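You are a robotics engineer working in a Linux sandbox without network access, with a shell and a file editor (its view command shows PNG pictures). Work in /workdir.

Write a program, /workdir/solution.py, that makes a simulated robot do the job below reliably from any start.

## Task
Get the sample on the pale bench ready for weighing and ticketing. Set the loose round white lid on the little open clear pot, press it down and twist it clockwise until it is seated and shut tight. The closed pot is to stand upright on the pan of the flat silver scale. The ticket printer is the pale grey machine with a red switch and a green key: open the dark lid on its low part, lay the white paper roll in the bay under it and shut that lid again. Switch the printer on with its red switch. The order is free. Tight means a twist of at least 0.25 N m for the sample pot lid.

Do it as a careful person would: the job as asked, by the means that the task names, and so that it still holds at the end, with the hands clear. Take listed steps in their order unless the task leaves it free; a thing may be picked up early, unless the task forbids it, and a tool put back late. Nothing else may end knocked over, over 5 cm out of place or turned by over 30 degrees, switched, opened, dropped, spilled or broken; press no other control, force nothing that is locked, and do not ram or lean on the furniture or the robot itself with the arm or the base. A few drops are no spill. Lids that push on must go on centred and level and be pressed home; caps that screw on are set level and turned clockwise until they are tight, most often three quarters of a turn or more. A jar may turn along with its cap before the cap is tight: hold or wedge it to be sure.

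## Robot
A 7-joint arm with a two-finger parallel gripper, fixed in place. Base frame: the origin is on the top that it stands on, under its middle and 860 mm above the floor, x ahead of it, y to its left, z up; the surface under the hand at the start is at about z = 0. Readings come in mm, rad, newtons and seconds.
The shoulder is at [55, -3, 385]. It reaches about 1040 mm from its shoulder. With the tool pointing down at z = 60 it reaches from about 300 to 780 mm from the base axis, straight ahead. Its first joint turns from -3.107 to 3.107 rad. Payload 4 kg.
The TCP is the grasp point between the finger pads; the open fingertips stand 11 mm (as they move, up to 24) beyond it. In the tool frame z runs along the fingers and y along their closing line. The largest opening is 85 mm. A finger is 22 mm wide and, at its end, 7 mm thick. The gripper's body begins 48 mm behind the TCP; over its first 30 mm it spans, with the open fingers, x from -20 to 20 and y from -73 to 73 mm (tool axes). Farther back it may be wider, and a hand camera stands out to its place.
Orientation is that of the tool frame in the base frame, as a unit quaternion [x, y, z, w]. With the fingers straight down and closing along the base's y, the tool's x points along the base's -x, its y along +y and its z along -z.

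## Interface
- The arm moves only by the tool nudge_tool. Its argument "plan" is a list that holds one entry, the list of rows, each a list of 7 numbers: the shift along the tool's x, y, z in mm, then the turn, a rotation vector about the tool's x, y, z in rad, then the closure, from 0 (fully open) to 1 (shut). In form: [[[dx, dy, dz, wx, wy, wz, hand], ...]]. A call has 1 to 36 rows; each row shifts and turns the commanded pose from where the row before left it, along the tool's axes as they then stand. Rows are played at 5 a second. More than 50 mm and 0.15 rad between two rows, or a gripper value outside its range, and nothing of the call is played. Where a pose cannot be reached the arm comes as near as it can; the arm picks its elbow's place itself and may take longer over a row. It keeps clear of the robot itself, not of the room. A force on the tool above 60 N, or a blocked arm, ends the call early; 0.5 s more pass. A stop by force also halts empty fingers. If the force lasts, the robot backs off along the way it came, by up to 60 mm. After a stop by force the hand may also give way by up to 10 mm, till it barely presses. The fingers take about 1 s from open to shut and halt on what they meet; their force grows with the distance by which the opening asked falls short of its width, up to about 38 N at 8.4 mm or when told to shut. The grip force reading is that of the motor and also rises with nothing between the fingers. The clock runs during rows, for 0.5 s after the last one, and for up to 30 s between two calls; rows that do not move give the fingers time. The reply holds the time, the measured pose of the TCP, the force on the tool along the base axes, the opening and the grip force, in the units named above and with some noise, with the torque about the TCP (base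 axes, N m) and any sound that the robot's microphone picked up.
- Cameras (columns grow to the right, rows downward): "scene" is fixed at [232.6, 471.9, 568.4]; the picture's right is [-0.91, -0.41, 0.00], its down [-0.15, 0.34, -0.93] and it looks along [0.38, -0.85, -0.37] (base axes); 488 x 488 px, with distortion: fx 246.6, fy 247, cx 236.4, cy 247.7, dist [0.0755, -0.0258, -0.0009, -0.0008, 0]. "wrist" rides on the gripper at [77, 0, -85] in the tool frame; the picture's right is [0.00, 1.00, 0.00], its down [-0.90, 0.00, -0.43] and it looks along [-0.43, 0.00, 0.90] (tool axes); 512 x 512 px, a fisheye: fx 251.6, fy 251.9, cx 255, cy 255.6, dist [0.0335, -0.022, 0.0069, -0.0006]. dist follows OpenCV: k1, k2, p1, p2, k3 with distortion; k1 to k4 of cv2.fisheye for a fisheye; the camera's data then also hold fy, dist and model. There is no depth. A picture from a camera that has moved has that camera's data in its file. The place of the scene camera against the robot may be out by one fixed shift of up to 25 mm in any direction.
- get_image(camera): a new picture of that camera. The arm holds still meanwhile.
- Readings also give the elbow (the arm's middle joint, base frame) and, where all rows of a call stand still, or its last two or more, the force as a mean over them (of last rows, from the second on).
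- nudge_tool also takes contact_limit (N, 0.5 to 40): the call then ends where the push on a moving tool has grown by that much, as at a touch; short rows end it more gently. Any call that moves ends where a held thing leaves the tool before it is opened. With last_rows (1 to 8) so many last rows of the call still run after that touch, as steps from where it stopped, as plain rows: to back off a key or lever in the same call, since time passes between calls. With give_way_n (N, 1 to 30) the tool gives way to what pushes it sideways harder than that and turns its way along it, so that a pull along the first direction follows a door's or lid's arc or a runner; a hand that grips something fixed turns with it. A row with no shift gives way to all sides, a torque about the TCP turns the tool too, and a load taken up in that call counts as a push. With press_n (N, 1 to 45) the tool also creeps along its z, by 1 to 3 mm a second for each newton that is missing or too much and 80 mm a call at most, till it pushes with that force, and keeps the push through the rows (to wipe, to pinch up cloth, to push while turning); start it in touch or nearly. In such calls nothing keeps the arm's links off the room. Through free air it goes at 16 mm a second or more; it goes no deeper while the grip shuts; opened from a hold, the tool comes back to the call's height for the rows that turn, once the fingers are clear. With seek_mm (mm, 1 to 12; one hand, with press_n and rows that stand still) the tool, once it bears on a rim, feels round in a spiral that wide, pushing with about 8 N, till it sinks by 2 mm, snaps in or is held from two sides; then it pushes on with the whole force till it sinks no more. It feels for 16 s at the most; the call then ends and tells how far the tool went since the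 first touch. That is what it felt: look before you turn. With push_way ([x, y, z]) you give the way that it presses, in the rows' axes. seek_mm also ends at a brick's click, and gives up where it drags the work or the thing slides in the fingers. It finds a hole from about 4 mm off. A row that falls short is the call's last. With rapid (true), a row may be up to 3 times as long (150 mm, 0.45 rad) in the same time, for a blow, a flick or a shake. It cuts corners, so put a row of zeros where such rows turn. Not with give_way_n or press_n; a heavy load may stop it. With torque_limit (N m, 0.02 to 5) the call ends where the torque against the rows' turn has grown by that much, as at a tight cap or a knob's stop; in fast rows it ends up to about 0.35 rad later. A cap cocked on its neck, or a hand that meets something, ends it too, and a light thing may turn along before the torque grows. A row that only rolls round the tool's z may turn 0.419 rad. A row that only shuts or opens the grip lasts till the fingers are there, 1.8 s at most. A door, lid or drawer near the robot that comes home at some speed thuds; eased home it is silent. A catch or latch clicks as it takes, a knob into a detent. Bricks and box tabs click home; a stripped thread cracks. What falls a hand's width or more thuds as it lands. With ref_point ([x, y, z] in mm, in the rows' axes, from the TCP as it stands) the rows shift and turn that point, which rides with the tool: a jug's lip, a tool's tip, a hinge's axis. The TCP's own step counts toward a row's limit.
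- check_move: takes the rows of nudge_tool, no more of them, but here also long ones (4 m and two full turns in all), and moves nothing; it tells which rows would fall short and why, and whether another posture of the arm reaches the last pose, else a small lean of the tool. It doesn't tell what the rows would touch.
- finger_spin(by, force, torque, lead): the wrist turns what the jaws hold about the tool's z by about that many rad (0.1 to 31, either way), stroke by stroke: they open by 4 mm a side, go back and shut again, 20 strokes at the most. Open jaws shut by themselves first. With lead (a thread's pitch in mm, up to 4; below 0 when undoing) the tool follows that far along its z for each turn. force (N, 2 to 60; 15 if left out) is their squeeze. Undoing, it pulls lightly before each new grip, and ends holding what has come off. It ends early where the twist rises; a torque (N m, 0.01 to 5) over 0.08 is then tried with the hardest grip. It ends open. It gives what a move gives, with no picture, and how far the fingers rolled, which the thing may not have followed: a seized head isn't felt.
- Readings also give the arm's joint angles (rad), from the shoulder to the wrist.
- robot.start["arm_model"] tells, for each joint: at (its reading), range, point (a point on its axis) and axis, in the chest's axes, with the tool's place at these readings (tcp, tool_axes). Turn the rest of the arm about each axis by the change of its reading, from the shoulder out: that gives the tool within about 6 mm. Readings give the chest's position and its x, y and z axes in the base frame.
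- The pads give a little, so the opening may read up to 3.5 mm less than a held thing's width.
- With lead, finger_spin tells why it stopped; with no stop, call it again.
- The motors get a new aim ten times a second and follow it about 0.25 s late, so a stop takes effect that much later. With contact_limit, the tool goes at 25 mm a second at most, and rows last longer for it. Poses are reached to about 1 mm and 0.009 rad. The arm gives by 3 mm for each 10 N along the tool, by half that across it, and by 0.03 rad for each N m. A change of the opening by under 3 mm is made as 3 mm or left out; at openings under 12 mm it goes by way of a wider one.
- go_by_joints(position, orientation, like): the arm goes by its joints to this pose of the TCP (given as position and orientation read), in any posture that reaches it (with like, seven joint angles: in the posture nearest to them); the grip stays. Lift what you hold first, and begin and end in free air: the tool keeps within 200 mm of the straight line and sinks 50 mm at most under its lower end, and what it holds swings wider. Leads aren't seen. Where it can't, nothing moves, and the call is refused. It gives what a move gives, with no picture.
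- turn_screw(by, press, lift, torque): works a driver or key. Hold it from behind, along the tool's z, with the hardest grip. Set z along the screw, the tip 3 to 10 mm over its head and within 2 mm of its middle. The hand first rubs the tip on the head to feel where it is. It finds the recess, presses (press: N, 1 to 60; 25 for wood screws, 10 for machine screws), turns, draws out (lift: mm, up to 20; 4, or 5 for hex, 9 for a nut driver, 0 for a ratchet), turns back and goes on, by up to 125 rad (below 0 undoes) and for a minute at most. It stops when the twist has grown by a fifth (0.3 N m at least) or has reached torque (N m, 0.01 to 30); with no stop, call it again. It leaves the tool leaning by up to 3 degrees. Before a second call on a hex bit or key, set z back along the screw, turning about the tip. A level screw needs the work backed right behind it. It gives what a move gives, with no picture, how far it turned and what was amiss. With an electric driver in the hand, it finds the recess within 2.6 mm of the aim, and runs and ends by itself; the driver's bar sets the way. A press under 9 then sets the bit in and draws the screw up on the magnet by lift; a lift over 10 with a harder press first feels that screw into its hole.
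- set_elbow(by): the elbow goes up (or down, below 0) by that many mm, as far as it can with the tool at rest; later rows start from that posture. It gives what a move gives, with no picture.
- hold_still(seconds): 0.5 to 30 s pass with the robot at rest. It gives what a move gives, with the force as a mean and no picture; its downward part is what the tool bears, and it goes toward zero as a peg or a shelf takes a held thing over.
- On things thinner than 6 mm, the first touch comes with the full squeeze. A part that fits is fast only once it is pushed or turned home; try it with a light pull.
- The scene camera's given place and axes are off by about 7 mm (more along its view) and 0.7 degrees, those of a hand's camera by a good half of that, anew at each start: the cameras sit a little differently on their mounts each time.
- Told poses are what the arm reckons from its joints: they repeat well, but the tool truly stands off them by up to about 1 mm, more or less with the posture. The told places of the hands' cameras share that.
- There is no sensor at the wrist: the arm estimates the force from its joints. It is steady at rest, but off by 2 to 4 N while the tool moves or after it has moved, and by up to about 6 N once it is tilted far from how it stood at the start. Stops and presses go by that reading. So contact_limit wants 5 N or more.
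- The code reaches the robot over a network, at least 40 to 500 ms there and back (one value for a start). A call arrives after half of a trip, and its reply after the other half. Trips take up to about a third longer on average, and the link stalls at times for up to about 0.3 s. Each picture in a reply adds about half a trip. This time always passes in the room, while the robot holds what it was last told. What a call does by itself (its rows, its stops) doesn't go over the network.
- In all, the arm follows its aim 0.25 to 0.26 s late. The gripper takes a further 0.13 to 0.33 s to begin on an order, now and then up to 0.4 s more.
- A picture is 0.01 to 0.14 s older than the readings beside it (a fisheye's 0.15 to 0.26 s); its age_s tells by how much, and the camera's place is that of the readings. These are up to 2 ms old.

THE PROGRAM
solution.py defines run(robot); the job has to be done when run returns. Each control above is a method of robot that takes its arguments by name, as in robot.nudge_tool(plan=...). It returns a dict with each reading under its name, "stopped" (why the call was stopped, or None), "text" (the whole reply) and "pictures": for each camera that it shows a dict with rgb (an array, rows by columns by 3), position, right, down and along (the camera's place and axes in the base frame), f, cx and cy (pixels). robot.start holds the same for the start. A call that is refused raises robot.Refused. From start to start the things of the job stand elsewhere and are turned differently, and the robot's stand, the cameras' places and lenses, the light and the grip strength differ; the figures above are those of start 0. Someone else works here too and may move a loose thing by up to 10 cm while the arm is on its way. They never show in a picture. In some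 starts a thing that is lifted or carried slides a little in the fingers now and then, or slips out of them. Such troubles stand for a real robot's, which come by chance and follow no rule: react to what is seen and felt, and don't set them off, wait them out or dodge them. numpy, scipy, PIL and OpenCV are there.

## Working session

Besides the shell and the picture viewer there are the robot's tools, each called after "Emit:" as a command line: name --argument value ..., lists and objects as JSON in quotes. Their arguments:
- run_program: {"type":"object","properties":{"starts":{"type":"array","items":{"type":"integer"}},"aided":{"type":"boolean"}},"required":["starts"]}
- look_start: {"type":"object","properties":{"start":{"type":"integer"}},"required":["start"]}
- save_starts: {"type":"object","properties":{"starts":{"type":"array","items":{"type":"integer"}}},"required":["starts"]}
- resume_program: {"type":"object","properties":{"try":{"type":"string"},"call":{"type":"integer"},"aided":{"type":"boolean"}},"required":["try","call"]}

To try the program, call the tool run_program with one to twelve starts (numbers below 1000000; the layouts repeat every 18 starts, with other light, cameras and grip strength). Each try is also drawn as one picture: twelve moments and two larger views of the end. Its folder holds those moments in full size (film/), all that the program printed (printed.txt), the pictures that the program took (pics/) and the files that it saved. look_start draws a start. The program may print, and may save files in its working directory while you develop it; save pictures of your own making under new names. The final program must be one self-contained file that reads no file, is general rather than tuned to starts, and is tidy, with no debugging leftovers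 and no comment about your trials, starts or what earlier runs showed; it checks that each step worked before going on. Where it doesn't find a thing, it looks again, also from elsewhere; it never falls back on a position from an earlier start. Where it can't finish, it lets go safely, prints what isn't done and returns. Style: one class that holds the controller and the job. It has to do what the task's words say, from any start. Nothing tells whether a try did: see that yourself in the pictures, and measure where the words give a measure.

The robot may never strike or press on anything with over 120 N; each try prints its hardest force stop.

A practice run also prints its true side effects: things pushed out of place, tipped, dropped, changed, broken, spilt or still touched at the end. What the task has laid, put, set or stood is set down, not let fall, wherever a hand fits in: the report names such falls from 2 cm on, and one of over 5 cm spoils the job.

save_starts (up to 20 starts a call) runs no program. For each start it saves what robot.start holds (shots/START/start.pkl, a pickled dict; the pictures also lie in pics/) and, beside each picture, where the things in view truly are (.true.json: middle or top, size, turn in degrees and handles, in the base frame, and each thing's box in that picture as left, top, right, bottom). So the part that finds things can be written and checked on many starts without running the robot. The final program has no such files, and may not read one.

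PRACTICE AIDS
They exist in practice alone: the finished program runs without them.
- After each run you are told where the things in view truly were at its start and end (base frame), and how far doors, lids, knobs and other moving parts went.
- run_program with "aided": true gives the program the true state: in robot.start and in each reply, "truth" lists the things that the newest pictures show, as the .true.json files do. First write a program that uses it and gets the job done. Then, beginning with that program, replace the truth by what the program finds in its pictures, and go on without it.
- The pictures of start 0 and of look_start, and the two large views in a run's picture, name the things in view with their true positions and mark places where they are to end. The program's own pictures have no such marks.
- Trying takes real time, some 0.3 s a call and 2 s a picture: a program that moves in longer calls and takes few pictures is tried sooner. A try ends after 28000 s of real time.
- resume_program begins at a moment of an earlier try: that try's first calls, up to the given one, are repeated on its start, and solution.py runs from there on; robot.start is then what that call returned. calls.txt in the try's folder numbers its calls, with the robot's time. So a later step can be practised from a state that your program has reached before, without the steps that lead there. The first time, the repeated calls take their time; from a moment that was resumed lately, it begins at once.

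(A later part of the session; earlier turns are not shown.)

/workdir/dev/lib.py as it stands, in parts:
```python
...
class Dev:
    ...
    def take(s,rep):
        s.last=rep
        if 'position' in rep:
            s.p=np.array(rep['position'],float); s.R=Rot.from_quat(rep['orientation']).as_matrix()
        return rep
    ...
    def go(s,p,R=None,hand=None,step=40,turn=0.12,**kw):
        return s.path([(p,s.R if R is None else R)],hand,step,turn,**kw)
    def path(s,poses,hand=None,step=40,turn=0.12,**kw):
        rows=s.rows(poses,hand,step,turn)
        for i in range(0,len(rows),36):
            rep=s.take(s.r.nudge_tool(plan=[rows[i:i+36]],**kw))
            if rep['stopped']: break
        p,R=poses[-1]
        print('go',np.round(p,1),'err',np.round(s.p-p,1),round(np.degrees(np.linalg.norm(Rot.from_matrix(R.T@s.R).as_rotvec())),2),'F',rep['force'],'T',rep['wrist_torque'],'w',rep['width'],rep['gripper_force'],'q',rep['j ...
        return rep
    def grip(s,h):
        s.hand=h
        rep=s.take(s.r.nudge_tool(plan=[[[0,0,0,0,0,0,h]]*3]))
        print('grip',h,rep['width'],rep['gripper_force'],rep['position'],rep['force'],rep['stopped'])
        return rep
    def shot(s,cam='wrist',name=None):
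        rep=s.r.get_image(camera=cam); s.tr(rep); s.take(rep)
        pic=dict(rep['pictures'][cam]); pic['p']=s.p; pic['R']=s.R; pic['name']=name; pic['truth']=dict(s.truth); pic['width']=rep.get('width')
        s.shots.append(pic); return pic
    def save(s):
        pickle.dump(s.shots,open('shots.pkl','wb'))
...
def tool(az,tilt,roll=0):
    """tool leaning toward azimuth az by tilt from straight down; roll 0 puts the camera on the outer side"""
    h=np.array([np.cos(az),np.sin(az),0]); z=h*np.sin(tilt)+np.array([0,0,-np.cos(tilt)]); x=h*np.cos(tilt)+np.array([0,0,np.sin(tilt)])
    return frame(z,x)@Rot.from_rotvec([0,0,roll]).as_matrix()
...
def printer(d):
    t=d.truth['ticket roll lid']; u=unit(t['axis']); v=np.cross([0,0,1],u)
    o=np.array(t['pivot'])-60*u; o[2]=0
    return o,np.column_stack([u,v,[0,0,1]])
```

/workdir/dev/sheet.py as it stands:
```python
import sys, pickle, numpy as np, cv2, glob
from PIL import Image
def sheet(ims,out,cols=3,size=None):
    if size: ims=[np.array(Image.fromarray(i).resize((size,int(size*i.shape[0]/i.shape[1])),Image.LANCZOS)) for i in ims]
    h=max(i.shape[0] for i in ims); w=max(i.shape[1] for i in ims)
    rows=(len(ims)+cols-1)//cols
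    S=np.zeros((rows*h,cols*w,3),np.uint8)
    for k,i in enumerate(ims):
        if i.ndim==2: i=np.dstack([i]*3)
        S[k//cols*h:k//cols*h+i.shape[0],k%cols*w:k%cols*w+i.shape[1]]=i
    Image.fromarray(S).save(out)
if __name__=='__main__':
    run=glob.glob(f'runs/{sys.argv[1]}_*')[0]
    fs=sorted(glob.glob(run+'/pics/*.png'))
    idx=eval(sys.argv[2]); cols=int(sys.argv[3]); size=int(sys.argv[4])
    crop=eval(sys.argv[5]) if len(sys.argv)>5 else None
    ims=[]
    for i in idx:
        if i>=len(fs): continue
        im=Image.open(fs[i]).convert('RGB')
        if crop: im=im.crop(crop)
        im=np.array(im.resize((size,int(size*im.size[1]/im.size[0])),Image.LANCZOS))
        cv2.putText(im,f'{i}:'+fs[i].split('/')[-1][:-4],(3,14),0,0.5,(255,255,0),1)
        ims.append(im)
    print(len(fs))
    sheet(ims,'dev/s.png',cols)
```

View /workdir/dev/s.png

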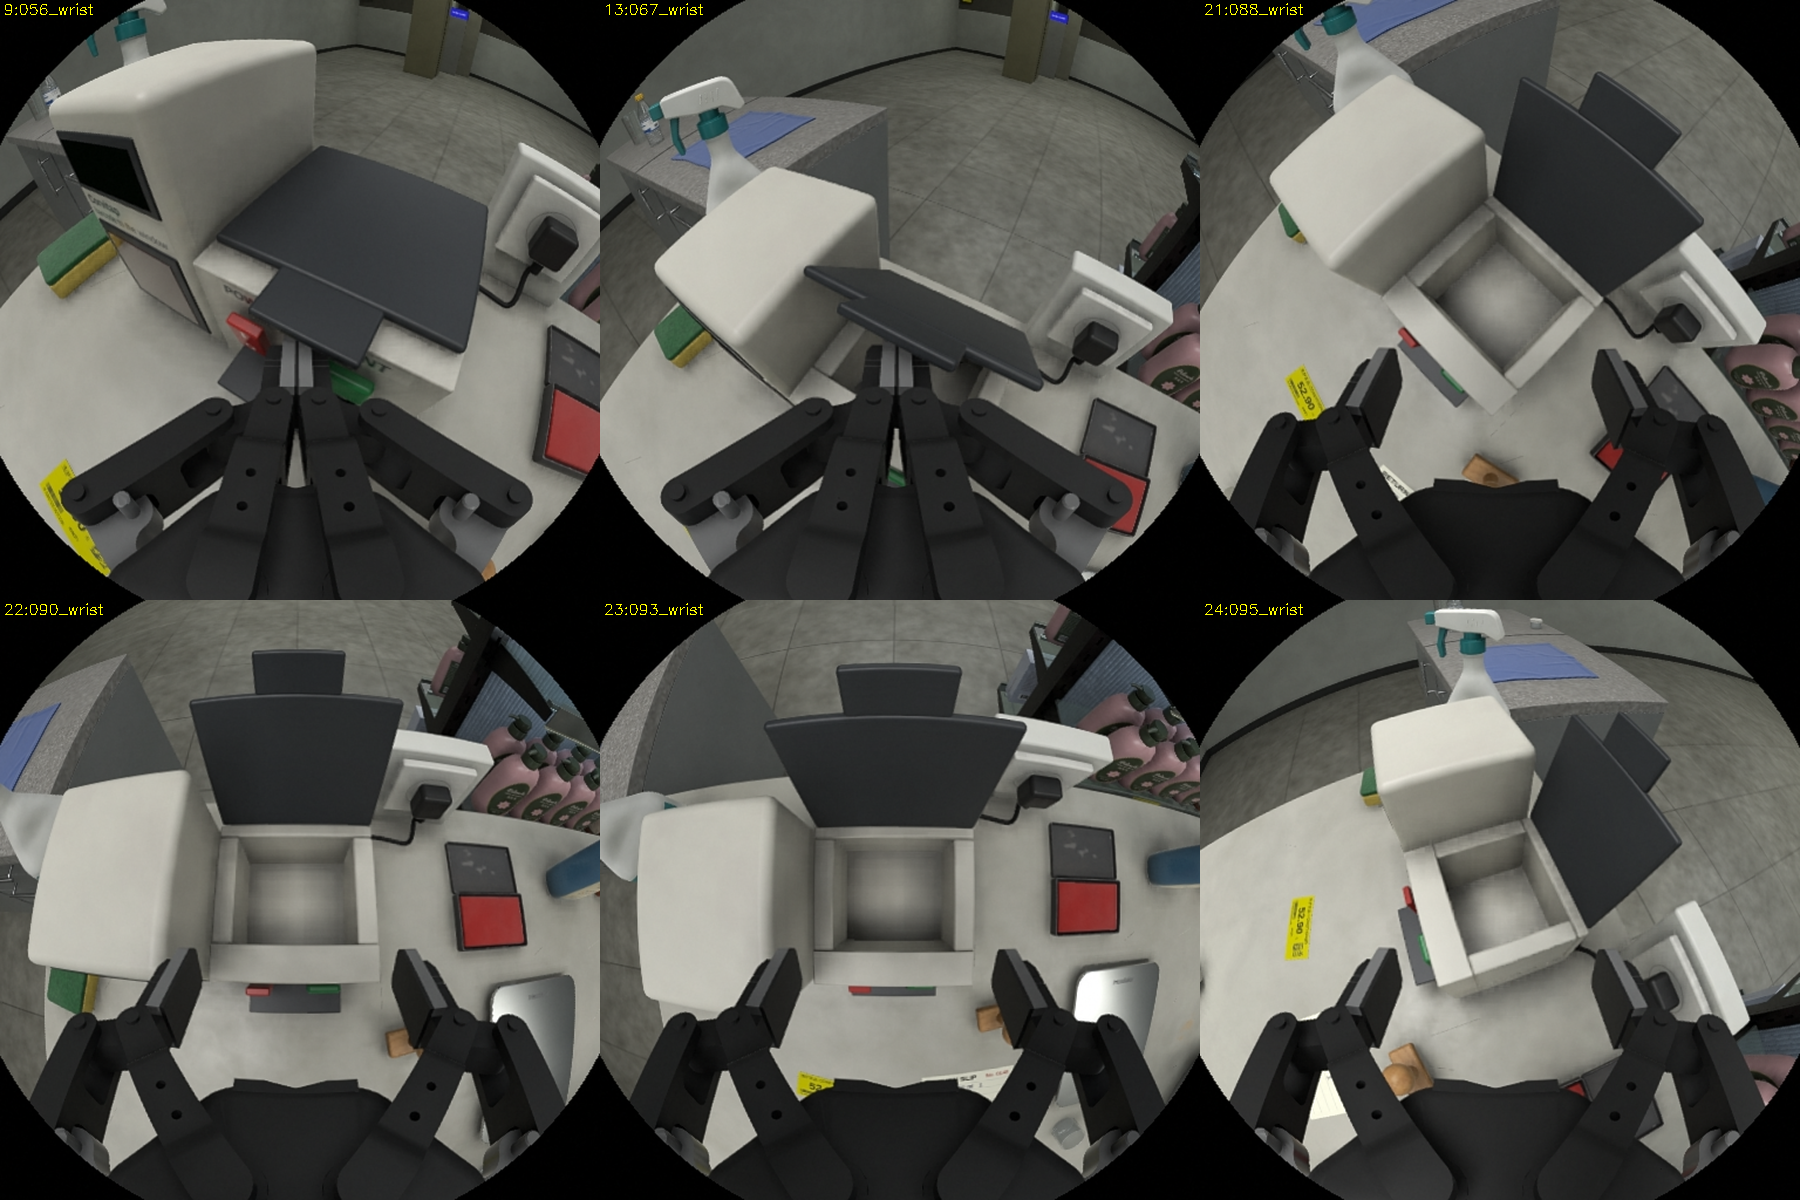

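```bash
cd /workdir && cat >> dev/lib.py <<'E'
def openlid(d,off=30):
    rad=np.radians
    o,F=printer(d); P=lambda *x:o+F@np.array(x,float)
    az0=np.arctan2(-F[1,1],-F[0,1])
    R=tool(az0+rad(off),rad(60)); tip=np.array([11,0,24.]); at=lambda *x:P(*x)-R@tip
    d.grip(1); d.jump(at(6,190,200),R)
    d.path([(at(6,160,98),R),(at(6,140,98),R)])
    d.path([(at(6,140,120),R)]+[(at(6,120*np.cos(rad(a)),110+120*np.sin(rad(a))),R) for a in (15,30,45,60,75,90,101)],step=10)
    d.go(at(6,80,270),R)
E
cat > dev/e1.py <<'E'
def run(robot):
    d=Dev(robot); rad=np.radians
    o,F=printer(d); P=lambda *x:o+F@np.array(x,float); Pi=lambda x:F.T@(x-o)
    az0=np.arctan2(-F[1,1],-F[0,1])
    openlid(d,40)
    R=tool(az0,0)
    d.go(P(0,130,270),R,hand=1-52/85)
    def touch(name,a,b,R):
        d.go(a,R); d.go(b,R,step=3,contact_limit=6); r=d.take(robot.hold_still(seconds=0.6)); print('TOUCH',name,np.round(Pi(d.p),1),r['force'],r['width']); d.go(a,R)
    d.go(P(-95,80,200),R)
    for y in (30,35,38,41,44,48,52,56,60,64):
        touch(y,P(-65-y,80,135),P(-65-y,80,50),R)
    d.go(P(-95,80,160),R); d.go(P(2,60,160),R); d.shot()
    touch('bay',P(2,56,130),P(2,56,50),R); d.grip(1); d.grip(1)
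    touch('u-',P(2,60,120),P(-60,60,120),R)
    touch('v+',P(2,60,122),P(2,110,122),R)
    touch('u+',P(2,60,122),P(60,60,122),R)
    d.go(P(2,60,160),R); d.go(P(2,120,160),R)
    touch('top',P(2,120,140),P(2,120,110),R)
    d.go(P(2,60,160),R); d.go(P(-55,60,160),R)
    touch('topleft',P(-56,60,140),P(-56,60,110),R)
    d.go(P(0,130,270),R,hand=0); d.shot()
    d.save()
E
cat dev/lib.py dev/e1.py > solution.py
```

```text
(no output)
```

Emit:
run_program --starts '[12]' --aided true

```text
start 12: the program ran to its end; ended at 146 s after 82 calls; force stops 0; side effects: none; picture: runs/005_start12/film.png
truly, at the start (base frame, mm): sample pot middle [694.0, -13.0, 20.0], turned 120.0 degrees; check scale pan top [540.0, 258.0, 18.0], turned 0.0 degrees; ticket roll lid middle [219.0, 439.0, 110.0], turned to -0.0 degrees (shut 0.0, open 105.0); ticket roll middle [322.0, -61.0, 26.0], turned 171.0 degrees; ticket station power switch middle [187.0, 364.0, 72.0], turned to -8.0 degrees (shut -8.0, open 8.0)
truly, at the end (base frame, mm): sample pot middle [694.0, -13.0, 20.0], turned 120.0 degrees; check scale pan top [540.0, 258.0, 18.0], turned 0.0 degrees; ticket roll lid middle [218.0, 526.0, 172.0], turned to 105.0 degrees (shut 0.0, open 105.0); ticket roll middle [322.0, -61.0, 26.0], turned 171.0 degrees; ticket roll bay top [219.0, 453.0, 35.0], turned 2.0 degrees; ticket station power switch middle [192.0, 369.0, 72.0], turned to -8.0 degrees (shut -8.0, open 8.0); green print key middle [247.0, 372.0, 73.0], slid to -0.0 (shut 0.0, open 4.0); price ticket station middle [162.0, 426.0, 95.0], turned 2.0 degrees; rubber stamp middle [350.0, 300.0, 39.0], turned 10.0 degrees; price ticket station plug middle [360.0, 558.0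, 85.0], turned 0.0 degrees; price ticket station cord middle [317.0, 539.0, 14.0]; old yellow offer ticket middle [130.0, 180.0, 0.0], turned -12.0 degrees; return slip card middle [320.0, 175.0, 0.0], turned 4.0 degrees; spray bottle middle [-70.0, 510.0, 135.0], turned 60.0 degrees; ink pad middle [470.0, 470.0, 8.0], turned 0.0 degrees; check scale middle [540.0, 240.0, 9.0], turned 0.0 degrees
truly, parts that move: ticket roll lid turns from 0 (shut) to 105 (open) degrees: -0 at the start, -0 to 105 on the way, 105 at the end; ticket station power switch turns from -8 (shut) to 8 (open) degrees: -8 at the start, -8 to -8 on the way, -8 at the end; green print key slides from 0 (shut) to 4 (open) mm: -0 at the start, -0 to -0 on the way, -0 at the end; slate blue tester bottle pump slides from 0 (shut) to 8 (open) mm: -0 at the start, -0 to -0 on the way, -0 at the end
as was asked; the commanded pose now lies on the row's line, as far along as the tool got t 127.1
TOUCH u+ [  5.2  59.4 121.8] [1.0, -5.5, 0.7] 0.0
go [218. 443. 122.] err [-0.7  0.1  0.9] 0.34 F [-0.2, -5.2, 0.9] T [0.58, -0.26, -0.03] w 0.0 23.1 q [1.306, 0.759, 0.12, 1.777, -0.143, 0.613, 0.475] None t 129.4
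go [218. 443. 160.] err [-0.5  3.   0. ] 0.8 F [0.1, 0.5, -1.6] T [-0.11, 0.05, -0.06] w 0.0 22.9 q [1.316, 0.698, 0.131, 1.733, -0.122, 0.73, 0.454] None t 130.4
go [218. 383. 160.] err [ 0.8 -0.5  0.7] 0.18 F [-0.8, 1.0, -0.9] T [-0.31, 0.0, 0.02] w 0.0 22.9 q [1.257, 0.606, 0.115, 1.946, -0.113, 0.602, 0.499] None t 131.5
go [218. 383. 140.] err [-0.2  0.5 -1.1] 0.18 F [0.0, 1.1, 0.5] T [-0.09, -0.08, 0.11] w 0.0 22.7 q [1.25, 0.651, 0.103, 1.962, -0.12, 0.534, 0.504] None t 132.4
go [218. 383. 110.] err [ 0.   0.3 18.8] 0.14 F [0.7, 0.4, 0.5] T [-0.08, 0.02, 0.04] w 0.0 19.7 q [1.244, 0.672, 0.096, 1.969, -0.12, 0.504, 0.504] stopped in row 6: the force on the tool changed by as much as was asked; the commanded pose now lies on the row's line, as far along as the tool got t 134.3
TOUCH top [  2.2 119.8 128.8] [0.4, 0.2, 0.0] 0.0
go [218. 383. 140.] err [-0.3 -0.1 -0.2] 0.3 F [0.7, 0.8, -1.1] T [-0.35, 0.1, 0.05] w 0.0 22.6 q [1.246, 0.648, 0.099, 1.967, -0.115, 0.531, 0.501] None t 136.7
go [218. 443. 160.] err [ 0.1  0.1 -0.2] 0.66 F [0.1, -1.1, -0.9] T [0.11, -0.21, 0.06] w 0.0 22.9 q [1.3, 0.693, 0.11, 1.747, -0.099, 0.716, 0.436] None t 137.8
go [275. 443. 160.] err [-0.1  1.  -0.7] 0.23 F [-0.3, -1.1, -1.2] T [0.06, -0.16, 0.11] w 0.0 23.5 q [1.171, 0.724, 0.091, 1.672, -0.094, 0.747, 0.536] None t 138.9
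go [276. 443. 140.] err [-0.2 -1.   0.2] 0.23 F [0.0, -1.0, 0.6] T [0.11, -0.05, 0.19] w 0.0 22.9 q [1.164, 0.757, 0.084, 1.688, -0.096, 0.7, 0.539] None t 139.8
go [276. 443. 110.] err [ 0.1 -1.  19.1] 0.26 F [-0.7, 0.0, 1.3] T [-0.22, 0.11, 0.23] w 0.0 23.1 q [1.162, 0.778, 0.08, 1.691, -0.096, 0.675, 0.539] stopped in row 7: the force on the tool changed by as much as was asked; the commanded pose now lies on the row's line, as far along as the tool got t 141.9
TOUCH topleft [-56.2  60.8 129.1] [-0.7, 0.4, 0.7] 0.0
go [276. 443. 140.] err [-0.3 -0.2 -0.4] 0.3 F [-1.1, 0.5, -1.1] T [-0.03, -0.07, 0.03] w 0.0 23.0 q [1.173, 0.761, 0.087, 1.681, -0.087, 0.707, 0.527] None t 144.2
go [220. 373. 270.] err [-0.2  0.4  0.4] 0.3 F [-0.7, -0.9, -1.1] T [0.09, 0.0, 0.01] w 70.0 0.1 q [1.229, 0.384, 0.086, 1.855, -0.038, 0.901, 0.445] None t 145.7
```

```bash
cd /workdir && grep -E "TOUCH" runs/005_start12/printed.txt | cut -c1-200
```

```text
TOUCH 30 [-94.9  79.4 125.5] [-0.6, -0.1, 0.1] 52.4
TOUCH 35 [-100.3   79.7  119.8] [-0.7, 0.2, -0.7] 52.4
TOUCH 38 [-102.7   80.6  119.5] [-0.3, 1.0, 1.1] 52.4
TOUCH 41 [-106.9   80.1   87.1] [1.4, 0.6, -0.9] 52.0
TOUCH 44 [-109.4   80.3   85.7] [-1.0, -0.5, -0.4] 52.4
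TOUCH 48 [-113.8   79.8   83.4] [-0.2, -1.7, -1.9] 52.4
TOUCH 52 [-117.3   79.5   81.6] [0.0, 0.4, -2.0] 52.4
TOUCH 56 [-120.9   80.4   79.1] [2.1, 1.0, 0.8] 52.0
TOUCH 60 [-126.4   79.7   62.6] [1.0, -0.6, 0.0] 52.0
TOUCH 64 [-129.4   80.5   50.9] [0.3, 0.3, -0.4] 52.4
TOUCH bay [ 1.4 58.7 87.9] [-2.3, -5.7, 1.2] 52.4
TOUCH u- [-24.1  59.7 121.1] [-1.8, -6.0, 1.3] 0.0
TOUCH v+ [  4.6  86.3 122. ] [-0.9, 1.3, -0.8] 0.0
TOUCH u+ [  5.2  59.4 121.8] [1.0, -5.5, 0.7] 0.0
TOUCH top [  2.2 119.8 128.8] [0.4, 0.2, 0.0] 0.0
TOUCH topleft [-56.2  60.8 129.1] [-0.7, 0.4, 0.7] 0.0
```

```bash
cd /workdir && cat > dev/t1.py <<'E'
import sys; sys.path.insert(0,'dev')
from lib import *
from sheet import sheet
for s in range(18):
    st=pickle.load(open(f'shots/{s}/start.pkl','rb')); p=st['pictures']['wrist']
    R=Rot.from_quat(st['orientation']).as_matrix()
    print(s,p['f'],p['fy'],p['cx'],p['cy'],p['dist'],np.round(R.T@(p['position']-st['position']),1),np.round(R.T@p['along'],3),st['width'])
S=pickle.load(open('runs/004_start6/shots.pkl','rb'))
p=S[0]; R=p['R']; print(R.T@(p['position']-p['p']),R.T@p['along'],R.T@p['right'])
ims=[]
for im in (S[0]['rgb'],S[20]['rgb']):
    im=((im/255.)**0.55*255).astype(np.uint8)
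    ims.append(cv2.resize(im[280:512,30:480],None,fx=3,fy=3,interpolation=cv2.INTER_CUBIC))
sheet(ims,'dev/s.png',1)
E
python3 dev/t1.py
```

```text
0 251.6 251.9 255.0 255.6 [ 0.0335 -0.022   0.0069 -0.0006] [ 76.3   0.1 -84.3] [-0.431 -0.     0.903] 85.3
1 251.6 251.9 255.0 255.6 [ 0.0335 -0.022   0.0069 -0.0006] [ 76.6  -0.3 -84.3] [-0.431  0.002  0.902] 85.1
2 251.6 251.9 255.0 255.6 [ 0.0335 -0.022   0.0069 -0.0006] [ 76.8   0.2 -84.5] [-0.431  0.     0.902] 85.1
3 251.6 251.9 255.0 255.6 [ 0.0335 -0.022   0.0069 -0.0006] [ 76.7  -0.2 -84.6] [-0.43   0.     0.903] 85.2
4 251.6 251.9 255.0 255.6 [ 0.0335 -0.022   0.0069 -0.0006] [ 76.9   0.2 -84.4] [-0.43   0.001  0.903] 85.3
5 251.6 251.9 255.0 255.6 [ 0.0335 -0.022   0.0069 -0.0006] [ 76.9   0.4 -84.5] [-0.43  -0.001  0.903] 85.3
6 251.6 251.9 255.0 255.6 [ 0.0335 -0.022   0.0069 -0.0006] [ 76.7  -0.3 -84.4] [-0.43  -0.002  0.903] 85.0
7 251.6 251.9 255.0 255.6 [ 0.0335 -0.022   0.0069 -0.0006] [ 76.9   0.1 -84.6] [-0.431 -0.     0.902] 85.1
8 251.6 251.9 255.0 255.6 [ 0.0335 -0.022   0.0069 -0.0006] [ 76.5   0.1 -84.6] [-0.431 -0.001  0.902] 85.2
9 251.6 251.9 255.0 255.6 [ 0.0335 -0.022   0.0069 -0.0006] [ 76.6   0.5 -84.4] [-0.43  -0.002  0.903] 85.2
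10 251.6 251.9 255.0 255.6 [ 0.0335 -0.022   0.0069 -0.0006] [ 77.1   0.4 -84.4] [-0.43  -0.001  0.903] 85.0
11 251.6 251.9 255.0 255.6 [ 0.0335 -0.022   0.0069 -0.0006] [ 76.5   0.1 -84.5] [-0.431  0.     0.902] 85.1
12 251.6 251.9 255.0 255.6 [ 0.0335 -0.022   0.0069 -0.0006] [ 76.7   0.3 -84.7] [-0.432  0.001  0.902] 85.2
13 251.6 251.9 255.0 255.6 [ 0.0335 -0.022   0.0069 -0.0006] [ 76.9  -0.2 -84.1] [-0.431  0.002  0.902] 85.1
14 251.6 251.9 255.0 255.6 [ 0.0335 -0.022   0.0069 -0.0006] [ 77.1   0.3 -84.5] [-0.43   0.002  0.903] 85.1
15 251.6 251.9 255.0 255.6 [ 0.0335 -0.022   0.0069 -0.0006] [ 76.8   0.4 -84.6] [-0.431  0.002  0.902] 85.0
16 251.6 251.9 255.0 255.6 [ 0.0335 -0.022   0.0069 -0.0006] [ 76.5  -0.1 -84.5] [-0.432 -0.002  0.902] 85.2
17 251.6 251.9 255.0 255.6 [ 0.0335 -0.022   0.0069 -0.0006] [ 77.2   0.3 -84.5] [-0.429 -0.001  0.903] 85.2
[ 76.79879722   0.20139218 -84.30180418] [-0.4296006  0.0019996  0.9029991] [-0.00100001  1.0000058  -0.00270002]
```

View /workdir/dev/s.png

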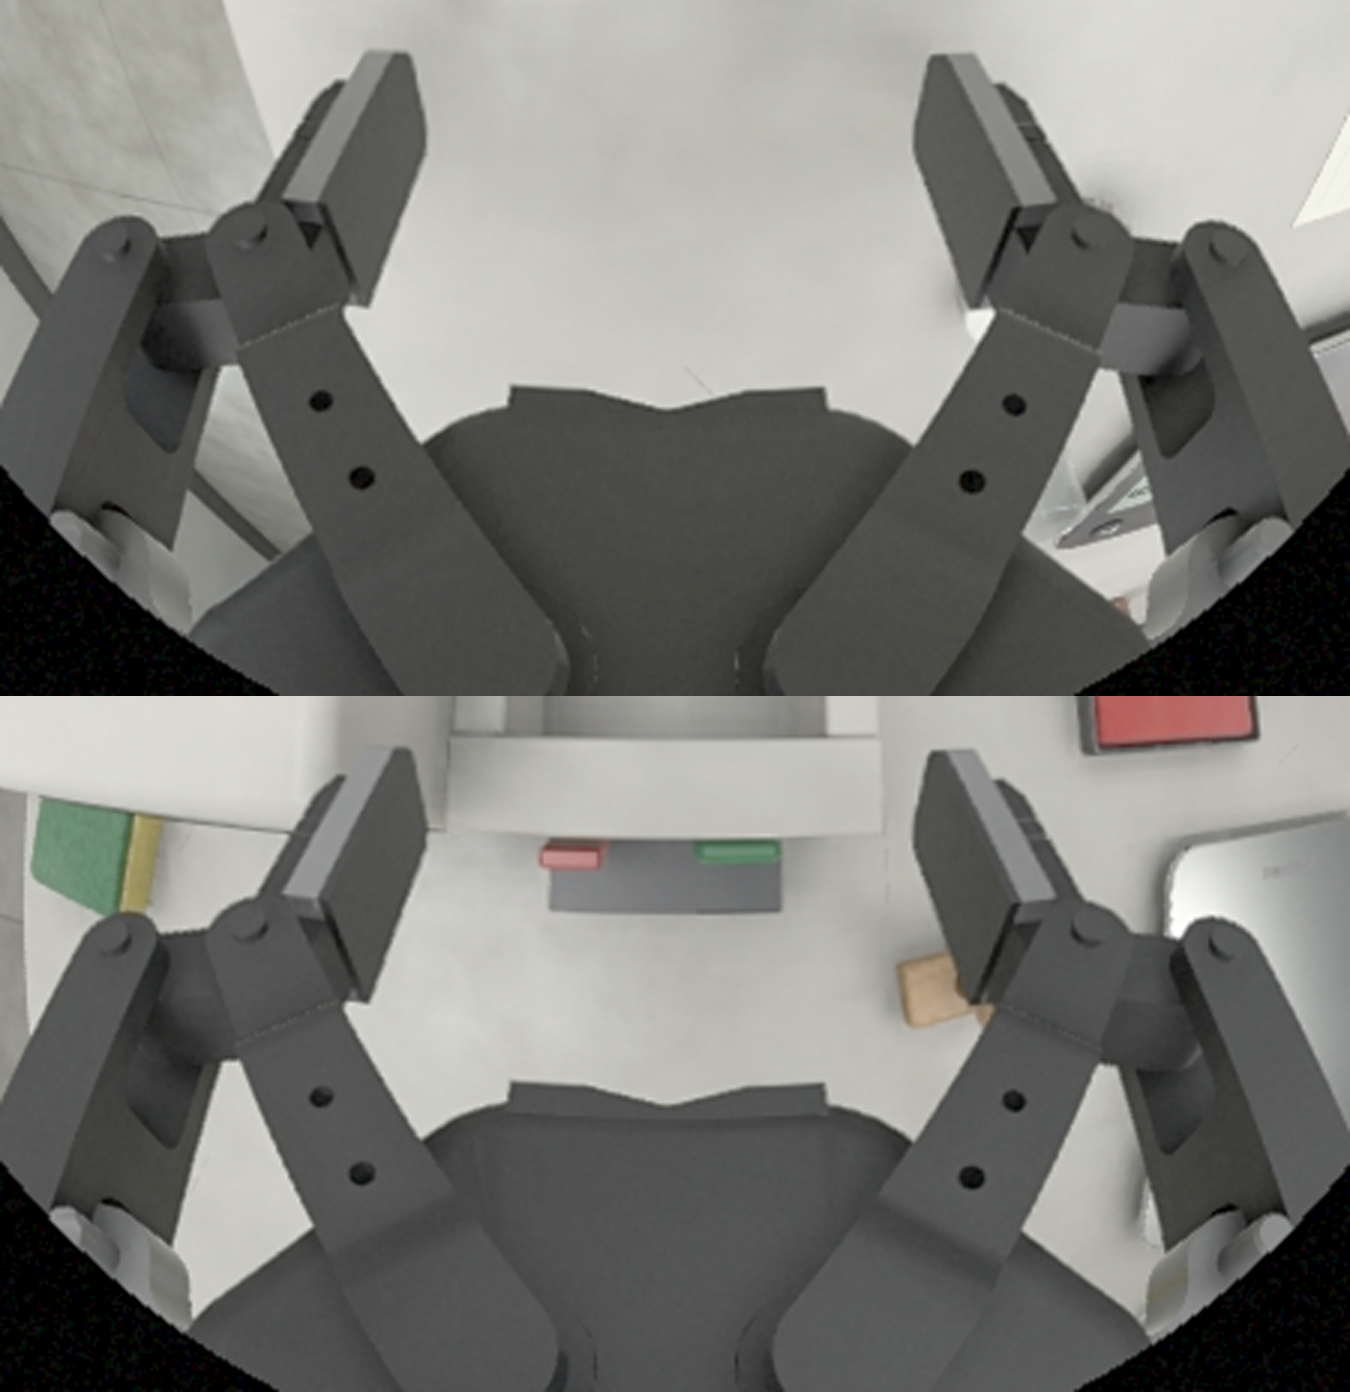

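```bash
cd /workdir && cat > dev/e1.py <<'E'
def run(robot):
    d=Dev(robot); rad=np.radians
    pot=np.array(d.truth['sample pot']['centre']); lid=np.array(d.truth['sample pot lid']['centre'])
    def tt(tag):
        d.shot(); print('TRUTH',tag,[{k:v for k,v in d.truth[n].items() if k not in ('box','name','size')} for n in ('sample pot','sample pot lid')])
    R=tool(0,0,-2.3)
    d.jump([*lid[:2],150],R); d.grip(1-68/85)
    d.go([*lid[:2],23],R); tt('at lid'); d.grip(1); tt('grip')
    d.go([*lid[:2],80],R); d.go([*pot[:2],80],R); tt('above')
    d.go([*pot[:2],66],R)
    r=d.go([*pot[:2],45],R,step=2,contact_limit=6); tt('touch')
    def call(rows,**kw):
        r=d.take(robot.nudge_tool(plan=[rows],**kw)); print('CALL',kw,r['position'],r['force'],r['wrist_torque'],r['width'],r['joint angles'][6],r['stopped'],{k:v for k,v in r.items() if k not in ('stopped', 'text', 'time_s', 'position', 'orientation', 'force', 'wrist_torque', 'width', 'gripper_force', 'joint angles', 'elbow', "joints allow a turn about the tool's z of", 'chest position', 'chest axes', 'truth', 'pictures')},r['text'][:150] if not r['text'].startswith('time') else ''); return r
    call([[0,0,0,0,0,0,1]]*8,press_n=25); tt('pressed')
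    for i in range(9):
        r=call([[0,0,0,0,0,0.1,1]]*5,press_n=25,torque_limit=0.45); tt('turn')
        if r['stopped']: break
    d.grip(0.2); d.go([*pot[:2],120]); tt('end')
    d.save()
E
cat dev/lib.py dev/e1.py > solution.py
```

```text
(no output)
```

Emit:
run_program --starts '[6]' --aided true

```text
start 6: the program ran to its end; ended at 56 s after 35 calls; force stops 0; side effects: none; picture: runs/006_start6/film.png
truly, at the start (base frame, mm): sample pot middle [403.0, -67.0, 20.0], turned -116.0 degrees; check scale pan top [360.0, -258.0, 18.0], turned 180.0 degrees; ticket roll lid middle [681.0, -439.0, 110.0], turned to -0.0 degrees (shut 0.0, open 105.0); ticket roll middle [737.0, 87.0, 26.0], turned 117.0 degrees; ticket station power switch middle [713.0, -364.0, 72.0], turned to -8.0 degrees (shut -8.0, open 8.0); rubber stamp middle [550.0, -300.0, 39.0], turned -170.0 degrees; green print key middle [658.0, -365.0, 73.0], slid to -0.0 (shut 0.0, open 4.0); slate blue tester bottle pump middle [260.0, -487.0, 194.0], slid to -0.0 (shut 0.0, open 8.0); check scale middle [360.0, -240.0, 9.0], turned 180.0 degrees; return slip card middle [580.0, -175.0, 0.0], turned -176.0 degrees; check scale tare button middle [305.0, -154.0, 19.0], slid to -0.0 (shut 0.0, open 2.0); sample pot lid middle [520.0, -40.0, 6.0], turned 180.0 degrees; price ticket station plug middle [540.0, -558.0, 85.0], turned 180.0 degrees; ink pad middle [430.0, -470.0, 8.0], turned 180.0 degrees
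truly, at the end (base frame, mm): sample pot middle [406.0, -67.0, 20.0], turned -129.0 degrees; check scale pan top [360.0, -258.0, 18.0], turned 180.0 degrees; ticket roll lid middle [681.0, -439.0, 110.0], turned to -0.0 degrees (shut 0.0, open 105.0); ticket roll middle [737.0, 87.0, 26.0], turned 117.0 degrees; ticket station power switch middle [713.0, -364.0, 72.0], turned to -8.0 degrees (shut -8.0, open 8.0); sample pot lid middle [406.0, -67.0, 37.0], turned -78.0 degrees; check scale tare button middle [305.0, -154.0, 19.0], slid to -0.0 (shut 0.0, open 2.0); check scale middle [360.0, -240.0, 9.0], turned 180.0 degrees; return slip card middle [580.0, -175.0, 0.0], turned -176.0 degrees; rubber stamp middle [550.0, -300.0, 39.0], turned -170.0 degrees; green print key middle [658.0, -365.0, 73.0], slid to -0.0 (shut 0.0, open 4.0); ink pad middle [430.0, -470.0, 8.0], turned 180.0 degrees; old yellow offer ticket middle [770.0, -180.0, 0.0], turned 168.0 degrees; slate blue tester bottle middle [260.0, -490.0, 88.0], turned 180.0 degrees
truly, parts that move: ticket roll lid turns from 0 (shut) to 105 (open) degrees: -0 at the start, -0 to -0 on the way, -0 at the end; ticket station power switch turns from -8 (shut) to 8 (open) degrees: -8 at the start, -8 to -8 on the way, -8 at the end; green print key slides from 0 (shut) to 4 (open) mm: -0 at the start, -0 to -0 on the way, -0 at the end; slate blue tester bottle pump slides from 0 (shut) to 8 (open) mm: -0 at the start, -0 to -0 on the way, -0 at the end; check scale tare button slides from 0 (shut) to 2 (open) mm: -0 at the start, -0 to -0 on the way, -0 at the end
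55.8] [-1.2, -0.5, 24.1] [0.08, -0.14, 0.09] 50.4 1.499 None {} 
TRUTH turn [{'centre': [406.0, -68.0, 20.0], 'yaw': -121.0, 'tilt': 0, 'foot_top_z': [-1.0, 40.0]}, {'centre': [406.0, -68.0, 39.0], 'yaw': 94.0, 'tilt': 0, 'foot_top_z': [33.0, 45.0]}]
CALL {'press_n': 25, 'torque_limit': 0.45} [406.3, -67.8, 55.3] [-0.8, -1.4, 24.3] [0.14, -0.1, 0.12] 50.4 1.208 None {} 
TRUTH turn [{'centre': [406.0, -68.0, 20.0], 'yaw': -122.0, 'tilt': 0, 'foot_top_z': [0.0, 40.0]}, {'centre': [406.0, -68.0, 38.0], 'yaw': 66.0, 'tilt': 0, 'foot_top_z': [32.0, 45.0]}]
CALL {'press_n': 25, 'torque_limit': 0.45} [406.2, -67.8, 55.0] [0.2, -0.5, 25.7] [0.03, -0.1, 0.08] 50.4 0.899 None {} 
TRUTH turn [{'centre': [406.0, -68.0, 20.0], 'yaw': -123.0, 'tilt': 0, 'foot_top_z': [0.0, 40.0]}, {'centre': [406.0, -68.0, 38.0], 'yaw': 37.0, 'tilt': 0, 'foot_top_z': [32.0, 44.0]}]
CALL {'press_n': 25, 'torque_limit': 0.45} [405.9, -68.2, 54.7] [0.4, 0.7, 25.2] [0.01, 0.24, 0.13] 50.4 0.56 None {} 
TRUTH turn [{'centre': [406.0, -68.0, 20.0], 'yaw': -124.0, 'tilt': 0, 'foot_top_z': [-1.0, 40.0]}, {'centre': [406.0, -68.0, 38.0], 'yaw': 8.0, 'tilt': 0, 'foot_top_z': [32.0, 44.0]}]
CALL {'press_n': 25, 'torque_limit': 0.45} [405.8, -68.3, 54.4] [-0.4, -0.6, 22.8] [-0.07, 0.14, 0.04] 50.4 0.15 None {} 
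TRUTH turn [{'centre': [406.0, -68.0, 20.0], 'yaw': -126.0, 'tilt': 0, 'foot_top_z': [-1.0, 40.0]}, {'centre': [406.0, -68.0, 38.0], 'yaw': -21.0, 'tilt': 0, 'foot_top_z': [31.0, 44.0]}]
CALL {'press_n': 25, 'torque_limit': 0.45} [405.9, -68.0, 54.1] [-2.4, -0.5, 23.3] [0.13, -0.19, 0.1] 50.4 -0.297 None {} 
TRUTH turn [{'centre': [406.0, -67.0, 20.0], 'yaw': -127.0, 'tilt': 0, 'foot_top_z': [0.0, 40.0]}, {'centre': [406.0, -67.0, 37.0], 'yaw': -49.0, 'tilt': 0, 'foot_top_z': [31.0, 43.0]}]
CALL {'press_n': 25, 'torque_limit': 0.45} [405.9, -67.7, 53.9] [-0.4, -0.3, 22.8] [0.02, 0.2, 0.3] 50.4 -0.761 None {} 
TRUTH turn [{'centre': [406.0, -67.0, 20.0], 'yaw': -128.0, 'tilt': 0, 'foot_top_z': [0.0, 40.0]}, {'centre': [406.0, -67.0, 37.0], 'yaw': -78.0, 'tilt': 0, 'foot_top_z': [31.0, 43.0]}]
grip 0.2 68.2 0.1 [405.8, -67.6, 54.3] [-0.4, 0.9, 0.5] None
go [403. -67. 120.] err [-3.   0.1 -9.4] 0.11 F [0.2, -1.0, -2.0] T [0.2, 0.13, 0.07] w 68.2 0.1 q [0.344, 0.768, 0.77, 2.217, -1.054, 0.588, -0.97] None t 55.8
TRUTH end [{'centre': [406.0, -67.0, 20.0], 'yaw': -129.0, 'tilt': 0, 'foot_top_z': [0.0, 40.0]}, {'centre': [406.0, -67.0, 37.0], 'yaw': -78.0, 'tilt': 0, 'foot_top_z': [31.0, 43.0]}]
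```

```bash
cd /workdir && cat runs/006_start6/printed.txt | cut -c1-330 | head -32
```

```text
jump [520. -40. 150.] err [ 0.2  0.4 -0.1] [-0.09  0.69 -0.01  1.79  0.01  0.66  2.39] [-0.126, 0.696, -0.058, 1.787, 0.066, 0.66, 2.323] None 14.5
grip 0.19999999999999996 68.2 0.1 [520.2, -39.7, 149.9] [-1.6, -0.1, -1.6] None
go [520. -40.  23.] err [ 0.  -0.6 -0.2] 0.5 F [-1.5, 0.5, 0.1] T [0.06, -0.21, 0.05] w 68.2 0.1 q [-0.108, 0.967, -0.021, 1.792, 0.035, 0.387, 2.358] None t 18.2
TRUTH at lid [{'centre': [403.0, -67.0, 20.0], 'yaw': -116.0, 'tilt': 0, 'foot_top_z': [0.0, 40.0]}, {'centre': [520.0, -40.0, 6.0], 'yaw': 180.0, 'tilt': 0, 'foot_top_z': [0.0, 12.0]}]
grip 1 50.4 27.3 [519.9, -40.5, 23.2] [-1.8, 1.1, -0.1] None
TRUTH grip [{'centre': [403.0, -67.0, 20.0], 'yaw': -116.0, 'tilt': 0, 'foot_top_z': [0.0, 40.0]}, {'centre': [520.0, -40.0, 6.0], 'yaw': 180.0, 'tilt': 0, 'foot_top_z': [0.0, 12.0]}]
go [520. -40.  80.] err [-1.2  0.1  0.1] 0.26 F [0.7, -0.9, -1.5] T [0.25, 0.23, 0.04] w 50.4 27.6 q [-0.106, 0.836, -0.03, 1.817, 0.052, 0.485, 2.344] None t 22.6
go [403. -67.  80.] err [1.  0.4 0.8] 0.13 F [0.1, -0.6, -0.5] T [0.13, 0.13, 0.09] w 50.4 27.7 q [-0.222, 0.735, -0.038, 2.189, 0.124, 0.216, 2.375] None t 24.0
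TRUTH above [{'centre': [403.0, -67.0, 20.0], 'yaw': -116.0, 'tilt': 0, 'foot_top_z': [0.0, 40.0]}, {'centre': [403.0, -67.0, 63.0], 'yaw': -180.0, 'tilt': 0, 'foot_top_z': [57.0, 70.0]}]
go [403. -67.  66.] err [-1.5  0.7 -1.5] 0.27 F [0.1, 0.0, 0.2] T [-0.01, 0.06, 0.11] w 50.4 27.5 q [-0.215, 0.78, -0.028, 2.192, 0.131, 0.171, 2.368] None t 25.5
go [403. -67.  45.] err [ 0.7 -0.6 12.4] 0.24 F [-0.2, -0.3, 2.1] T [0.08, 0.02, 0.24] w 50.4 27.3 q [-0.216, 0.803, -0.028, 2.185, 0.138, 0.157, 2.365] stopped in row 7: the force on the tool changed by as much as was asked; the commanded pose now lies on the row's line, as far along as the tool got t 27.8
TRUTH touch [{'centre': [404.0, -68.0, 20.0], 'yaw': -116.0, 'tilt': 0, 'foot_top_z': [0.0, 40.0]}, {'centre': [404.0, -68.0, 40.0], 'yaw': -180.0, 'tilt': 0, 'foot_top_z': [34.0, 47.0]}]
CALL {'press_n': 25} [404.6, -67.5, 56.7] [-2.9, -0.3, 25.8] [0.24, 0.12, 0.16] 50.4 2.356 None {'mean force': [-3.13, -0.42, 22.66]} 
TRUTH pressed [{'centre': [405.0, -68.0, 20.0], 'yaw': -117.0, 'tilt': 0, 'foot_top_z': [0.0, 40.0]}, {'centre': [405.0, -68.0, 40.0], 'yaw': 180.0, 'tilt': 0, 'foot_top_z': [34.0, 46.0]}]
CALL {'press_n': 25, 'torque_limit': 0.45} [405.4, -67.8, 56.4] [-2.5, 0.5, 25.5] [0.1, -0.01, 0.11] 50.4 2.073 None {} 
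TRUTH turn [{'centre': [405.0, -68.0, 20.0], 'yaw': -118.0, 'tilt': 0, 'foot_top_z': [0.0, 40.0]}, {'centre': [405.0, -68.0, 39.0], 'yaw': 151.0, 'tilt': 0, 'foot_top_z': [33.0, 46.0]}]
CALL {'press_n': 25, 'torque_limit': 0.45} [406.0, -67.6, 56.0] [-2.8, 2.1, 27.1] [-0.13, -0.01, 0.11] 50.4 1.789 None {} 
TRUTH turn [{'centre': [406.0, -68.0, 20.0], 'yaw': -119.0, 'tilt': 0, 'foot_top_z': [0.0, 40.0]}, {'centre': [406.0, -68.0, 39.0], 'yaw': 123.0, 'tilt': 0, 'foot_top_z': [33.0, 45.0]}]
CALL {'press_n': 25, 'torque_limit': 0.45} [406.3, -67.6, 55.8] [-1.2, -0.5, 24.1] [0.08, -0.14, 0.09] 50.4 1.499 None {} 
TRUTH turn [{'centre': [406.0, -68.0, 20.0], 'yaw': -121.0, 'tilt': 0, 'foot_top_z': [-1.0, 40.0]}, {'centre': [406.0, -68.0, 39.0], 'yaw': 94.0, 'tilt': 0, 'foot_top_z': [33.0, 45.0]}]
CALL {'press_n': 25, 'torque_limit': 0.45} [406.3, -67.8, 55.3] [-0.8, -1.4, 24.3] [0.14, -0.1, 0.12] 50.4 1.208 None {} 
TRUTH turn [{'centre': [406.0, -68.0, 20.0], 'yaw': -122.0, 'tilt': 0, 'foot_top_z': [0.0, 40.0]}, {'centre': [406.0, -68.0, 38.0], 'yaw': 66.0, 'tilt': 0, 'foot_top_z': [32.0, 45.0]}]
CALL {'press_n': 25, 'torque_limit': 0.45} [406.2, -67.8, 55.0] [0.2, -0.5, 25.7] [0.03, -0.1, 0.08] 50.4 0.899 None {} 
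TRUTH turn [{'centre': [406.0, -68.0, 20.0], 'yaw': -123.0, 'tilt': 0, 'foot_top_z': [0.0, 40.0]}, {'centre': [406.0, -68.0, 38.0], 'yaw': 37.0, 'tilt': 0, 'foot_top_z': [32.0, 44.0]}]
CALL {'press_n': 25, 'torque_limit': 0.45} [405.9, -68.2, 54.7] [0.4, 0.7, 25.2] [0.01, 0.24, 0.13] 50.4 0.56 None {} 
TRUTH turn [{'centre': [406.0, -68.0, 20.0], 'yaw': -124.0, 'tilt': 0, 'foot_top_z': [-1.0, 40.0]}, {'centre': [406.0, -68.0, 38.0], 'yaw': 8.0, 'tilt': 0, 'foot_top_z': [32.0, 44.0]}]
CALL {'press_n': 25, 'torque_limit': 0.45} [405.8, -68.3, 54.4] [-0.4, -0.6, 22.8] [-0.07, 0.14, 0.04] 50.4 0.15 None {} 
TRUTH turn [{'centre': [406.0, -68.0, 20.0], 'yaw': -126.0, 'tilt': 0, 'foot_top_z': [-1.0, 40.0]}, {'centre': [406.0, -68.0, 38.0], 'yaw': -21.0, 'tilt': 0, 'foot_top_z': [31.0, 44.0]}]
CALL {'press_n': 25, 'torque_limit': 0.45} [405.9, -68.0, 54.1] [-2.4, -0.5, 23.3] [0.13, -0.19, 0.1] 50.4 -0.297 None {} 
TRUTH turn [{'centre': [406.0, -67.0, 20.0], 'yaw': -127.0, 'tilt': 0, 'foot_top_z': [0.0, 40.0]}, {'centre': [406.0, -67.0, 37.0], 'yaw': -49.0, 'tilt': 0, 'foot_top_z': [31.0, 43.0]}]
CALL {'press_n': 25, 'torque_limit': 0.45} [405.9, -67.7, 53.9] [-0.4, -0.3, 22.8] [0.02, 0.2, 0.3] 50.4 -0.761 None {} 
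TRUTH turn [{'centre': [406.0, -67.0, 20.0], 'yaw': -128.0, 'tilt': 0, 'foot_top_z': [0.0, 40.0]}, {'centre': [406.0, -67.0, 37.0], 'yaw': -78.0, 'tilt': 0, 'foot_top_z': [31.0, 43.0]}]
```

```bash
cd /workdir && cat > dev/e1.py <<'E'
def run(robot):
    d=Dev(robot); rad=np.radians; d.hand=1
    print(robot.start.keys())
    def tt(tag):
        d.shot(); print('   TRUTH',tag,[(d.truth[n]['yaw'],d.truth[n]['centre']) for n in ('sample pot','sample pot lid')])
    def call(rows,**kw):
        r=d.take(robot.nudge_tool(plan=[rows],**kw)); print('CALL',kw,r['position'],r['force'],r['wrist_torque'],r['width'],round(np.degrees(np.arctan2(d.R[1,0],d.R[0,0])),1),r['joint angles'][6],r['stopped'],{k:v for k,v in r.items() if k not in ('stopped', 'text', 'time_s', 'position', 'orientation', 'force', 'wrist_torque', 'width', 'gripper_force', 'joint angles', 'elbow', "joints allow a turn about the tool's z of", 'chest position', 'chest axes', 'truth', 'pictures')},r['text'][:150] if not r['text'].startswith('time') else ''); return r
    for i in range(6):
        r=call([[0,0,0,0,0,0.04,1]]*3,press_n=25); tt('turn')
    for i in range(6):
        r=call([[0,0,0,0,0,0.04,1]]*3,press_n=40); tt('turn')
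    print(d.last['text'])
    d.grip(0.2); d.go(d.p+[0,0,60]); tt('end')
E
cat dev/lib.py dev/e1.py > solution.py
```

```text
(no output)
```

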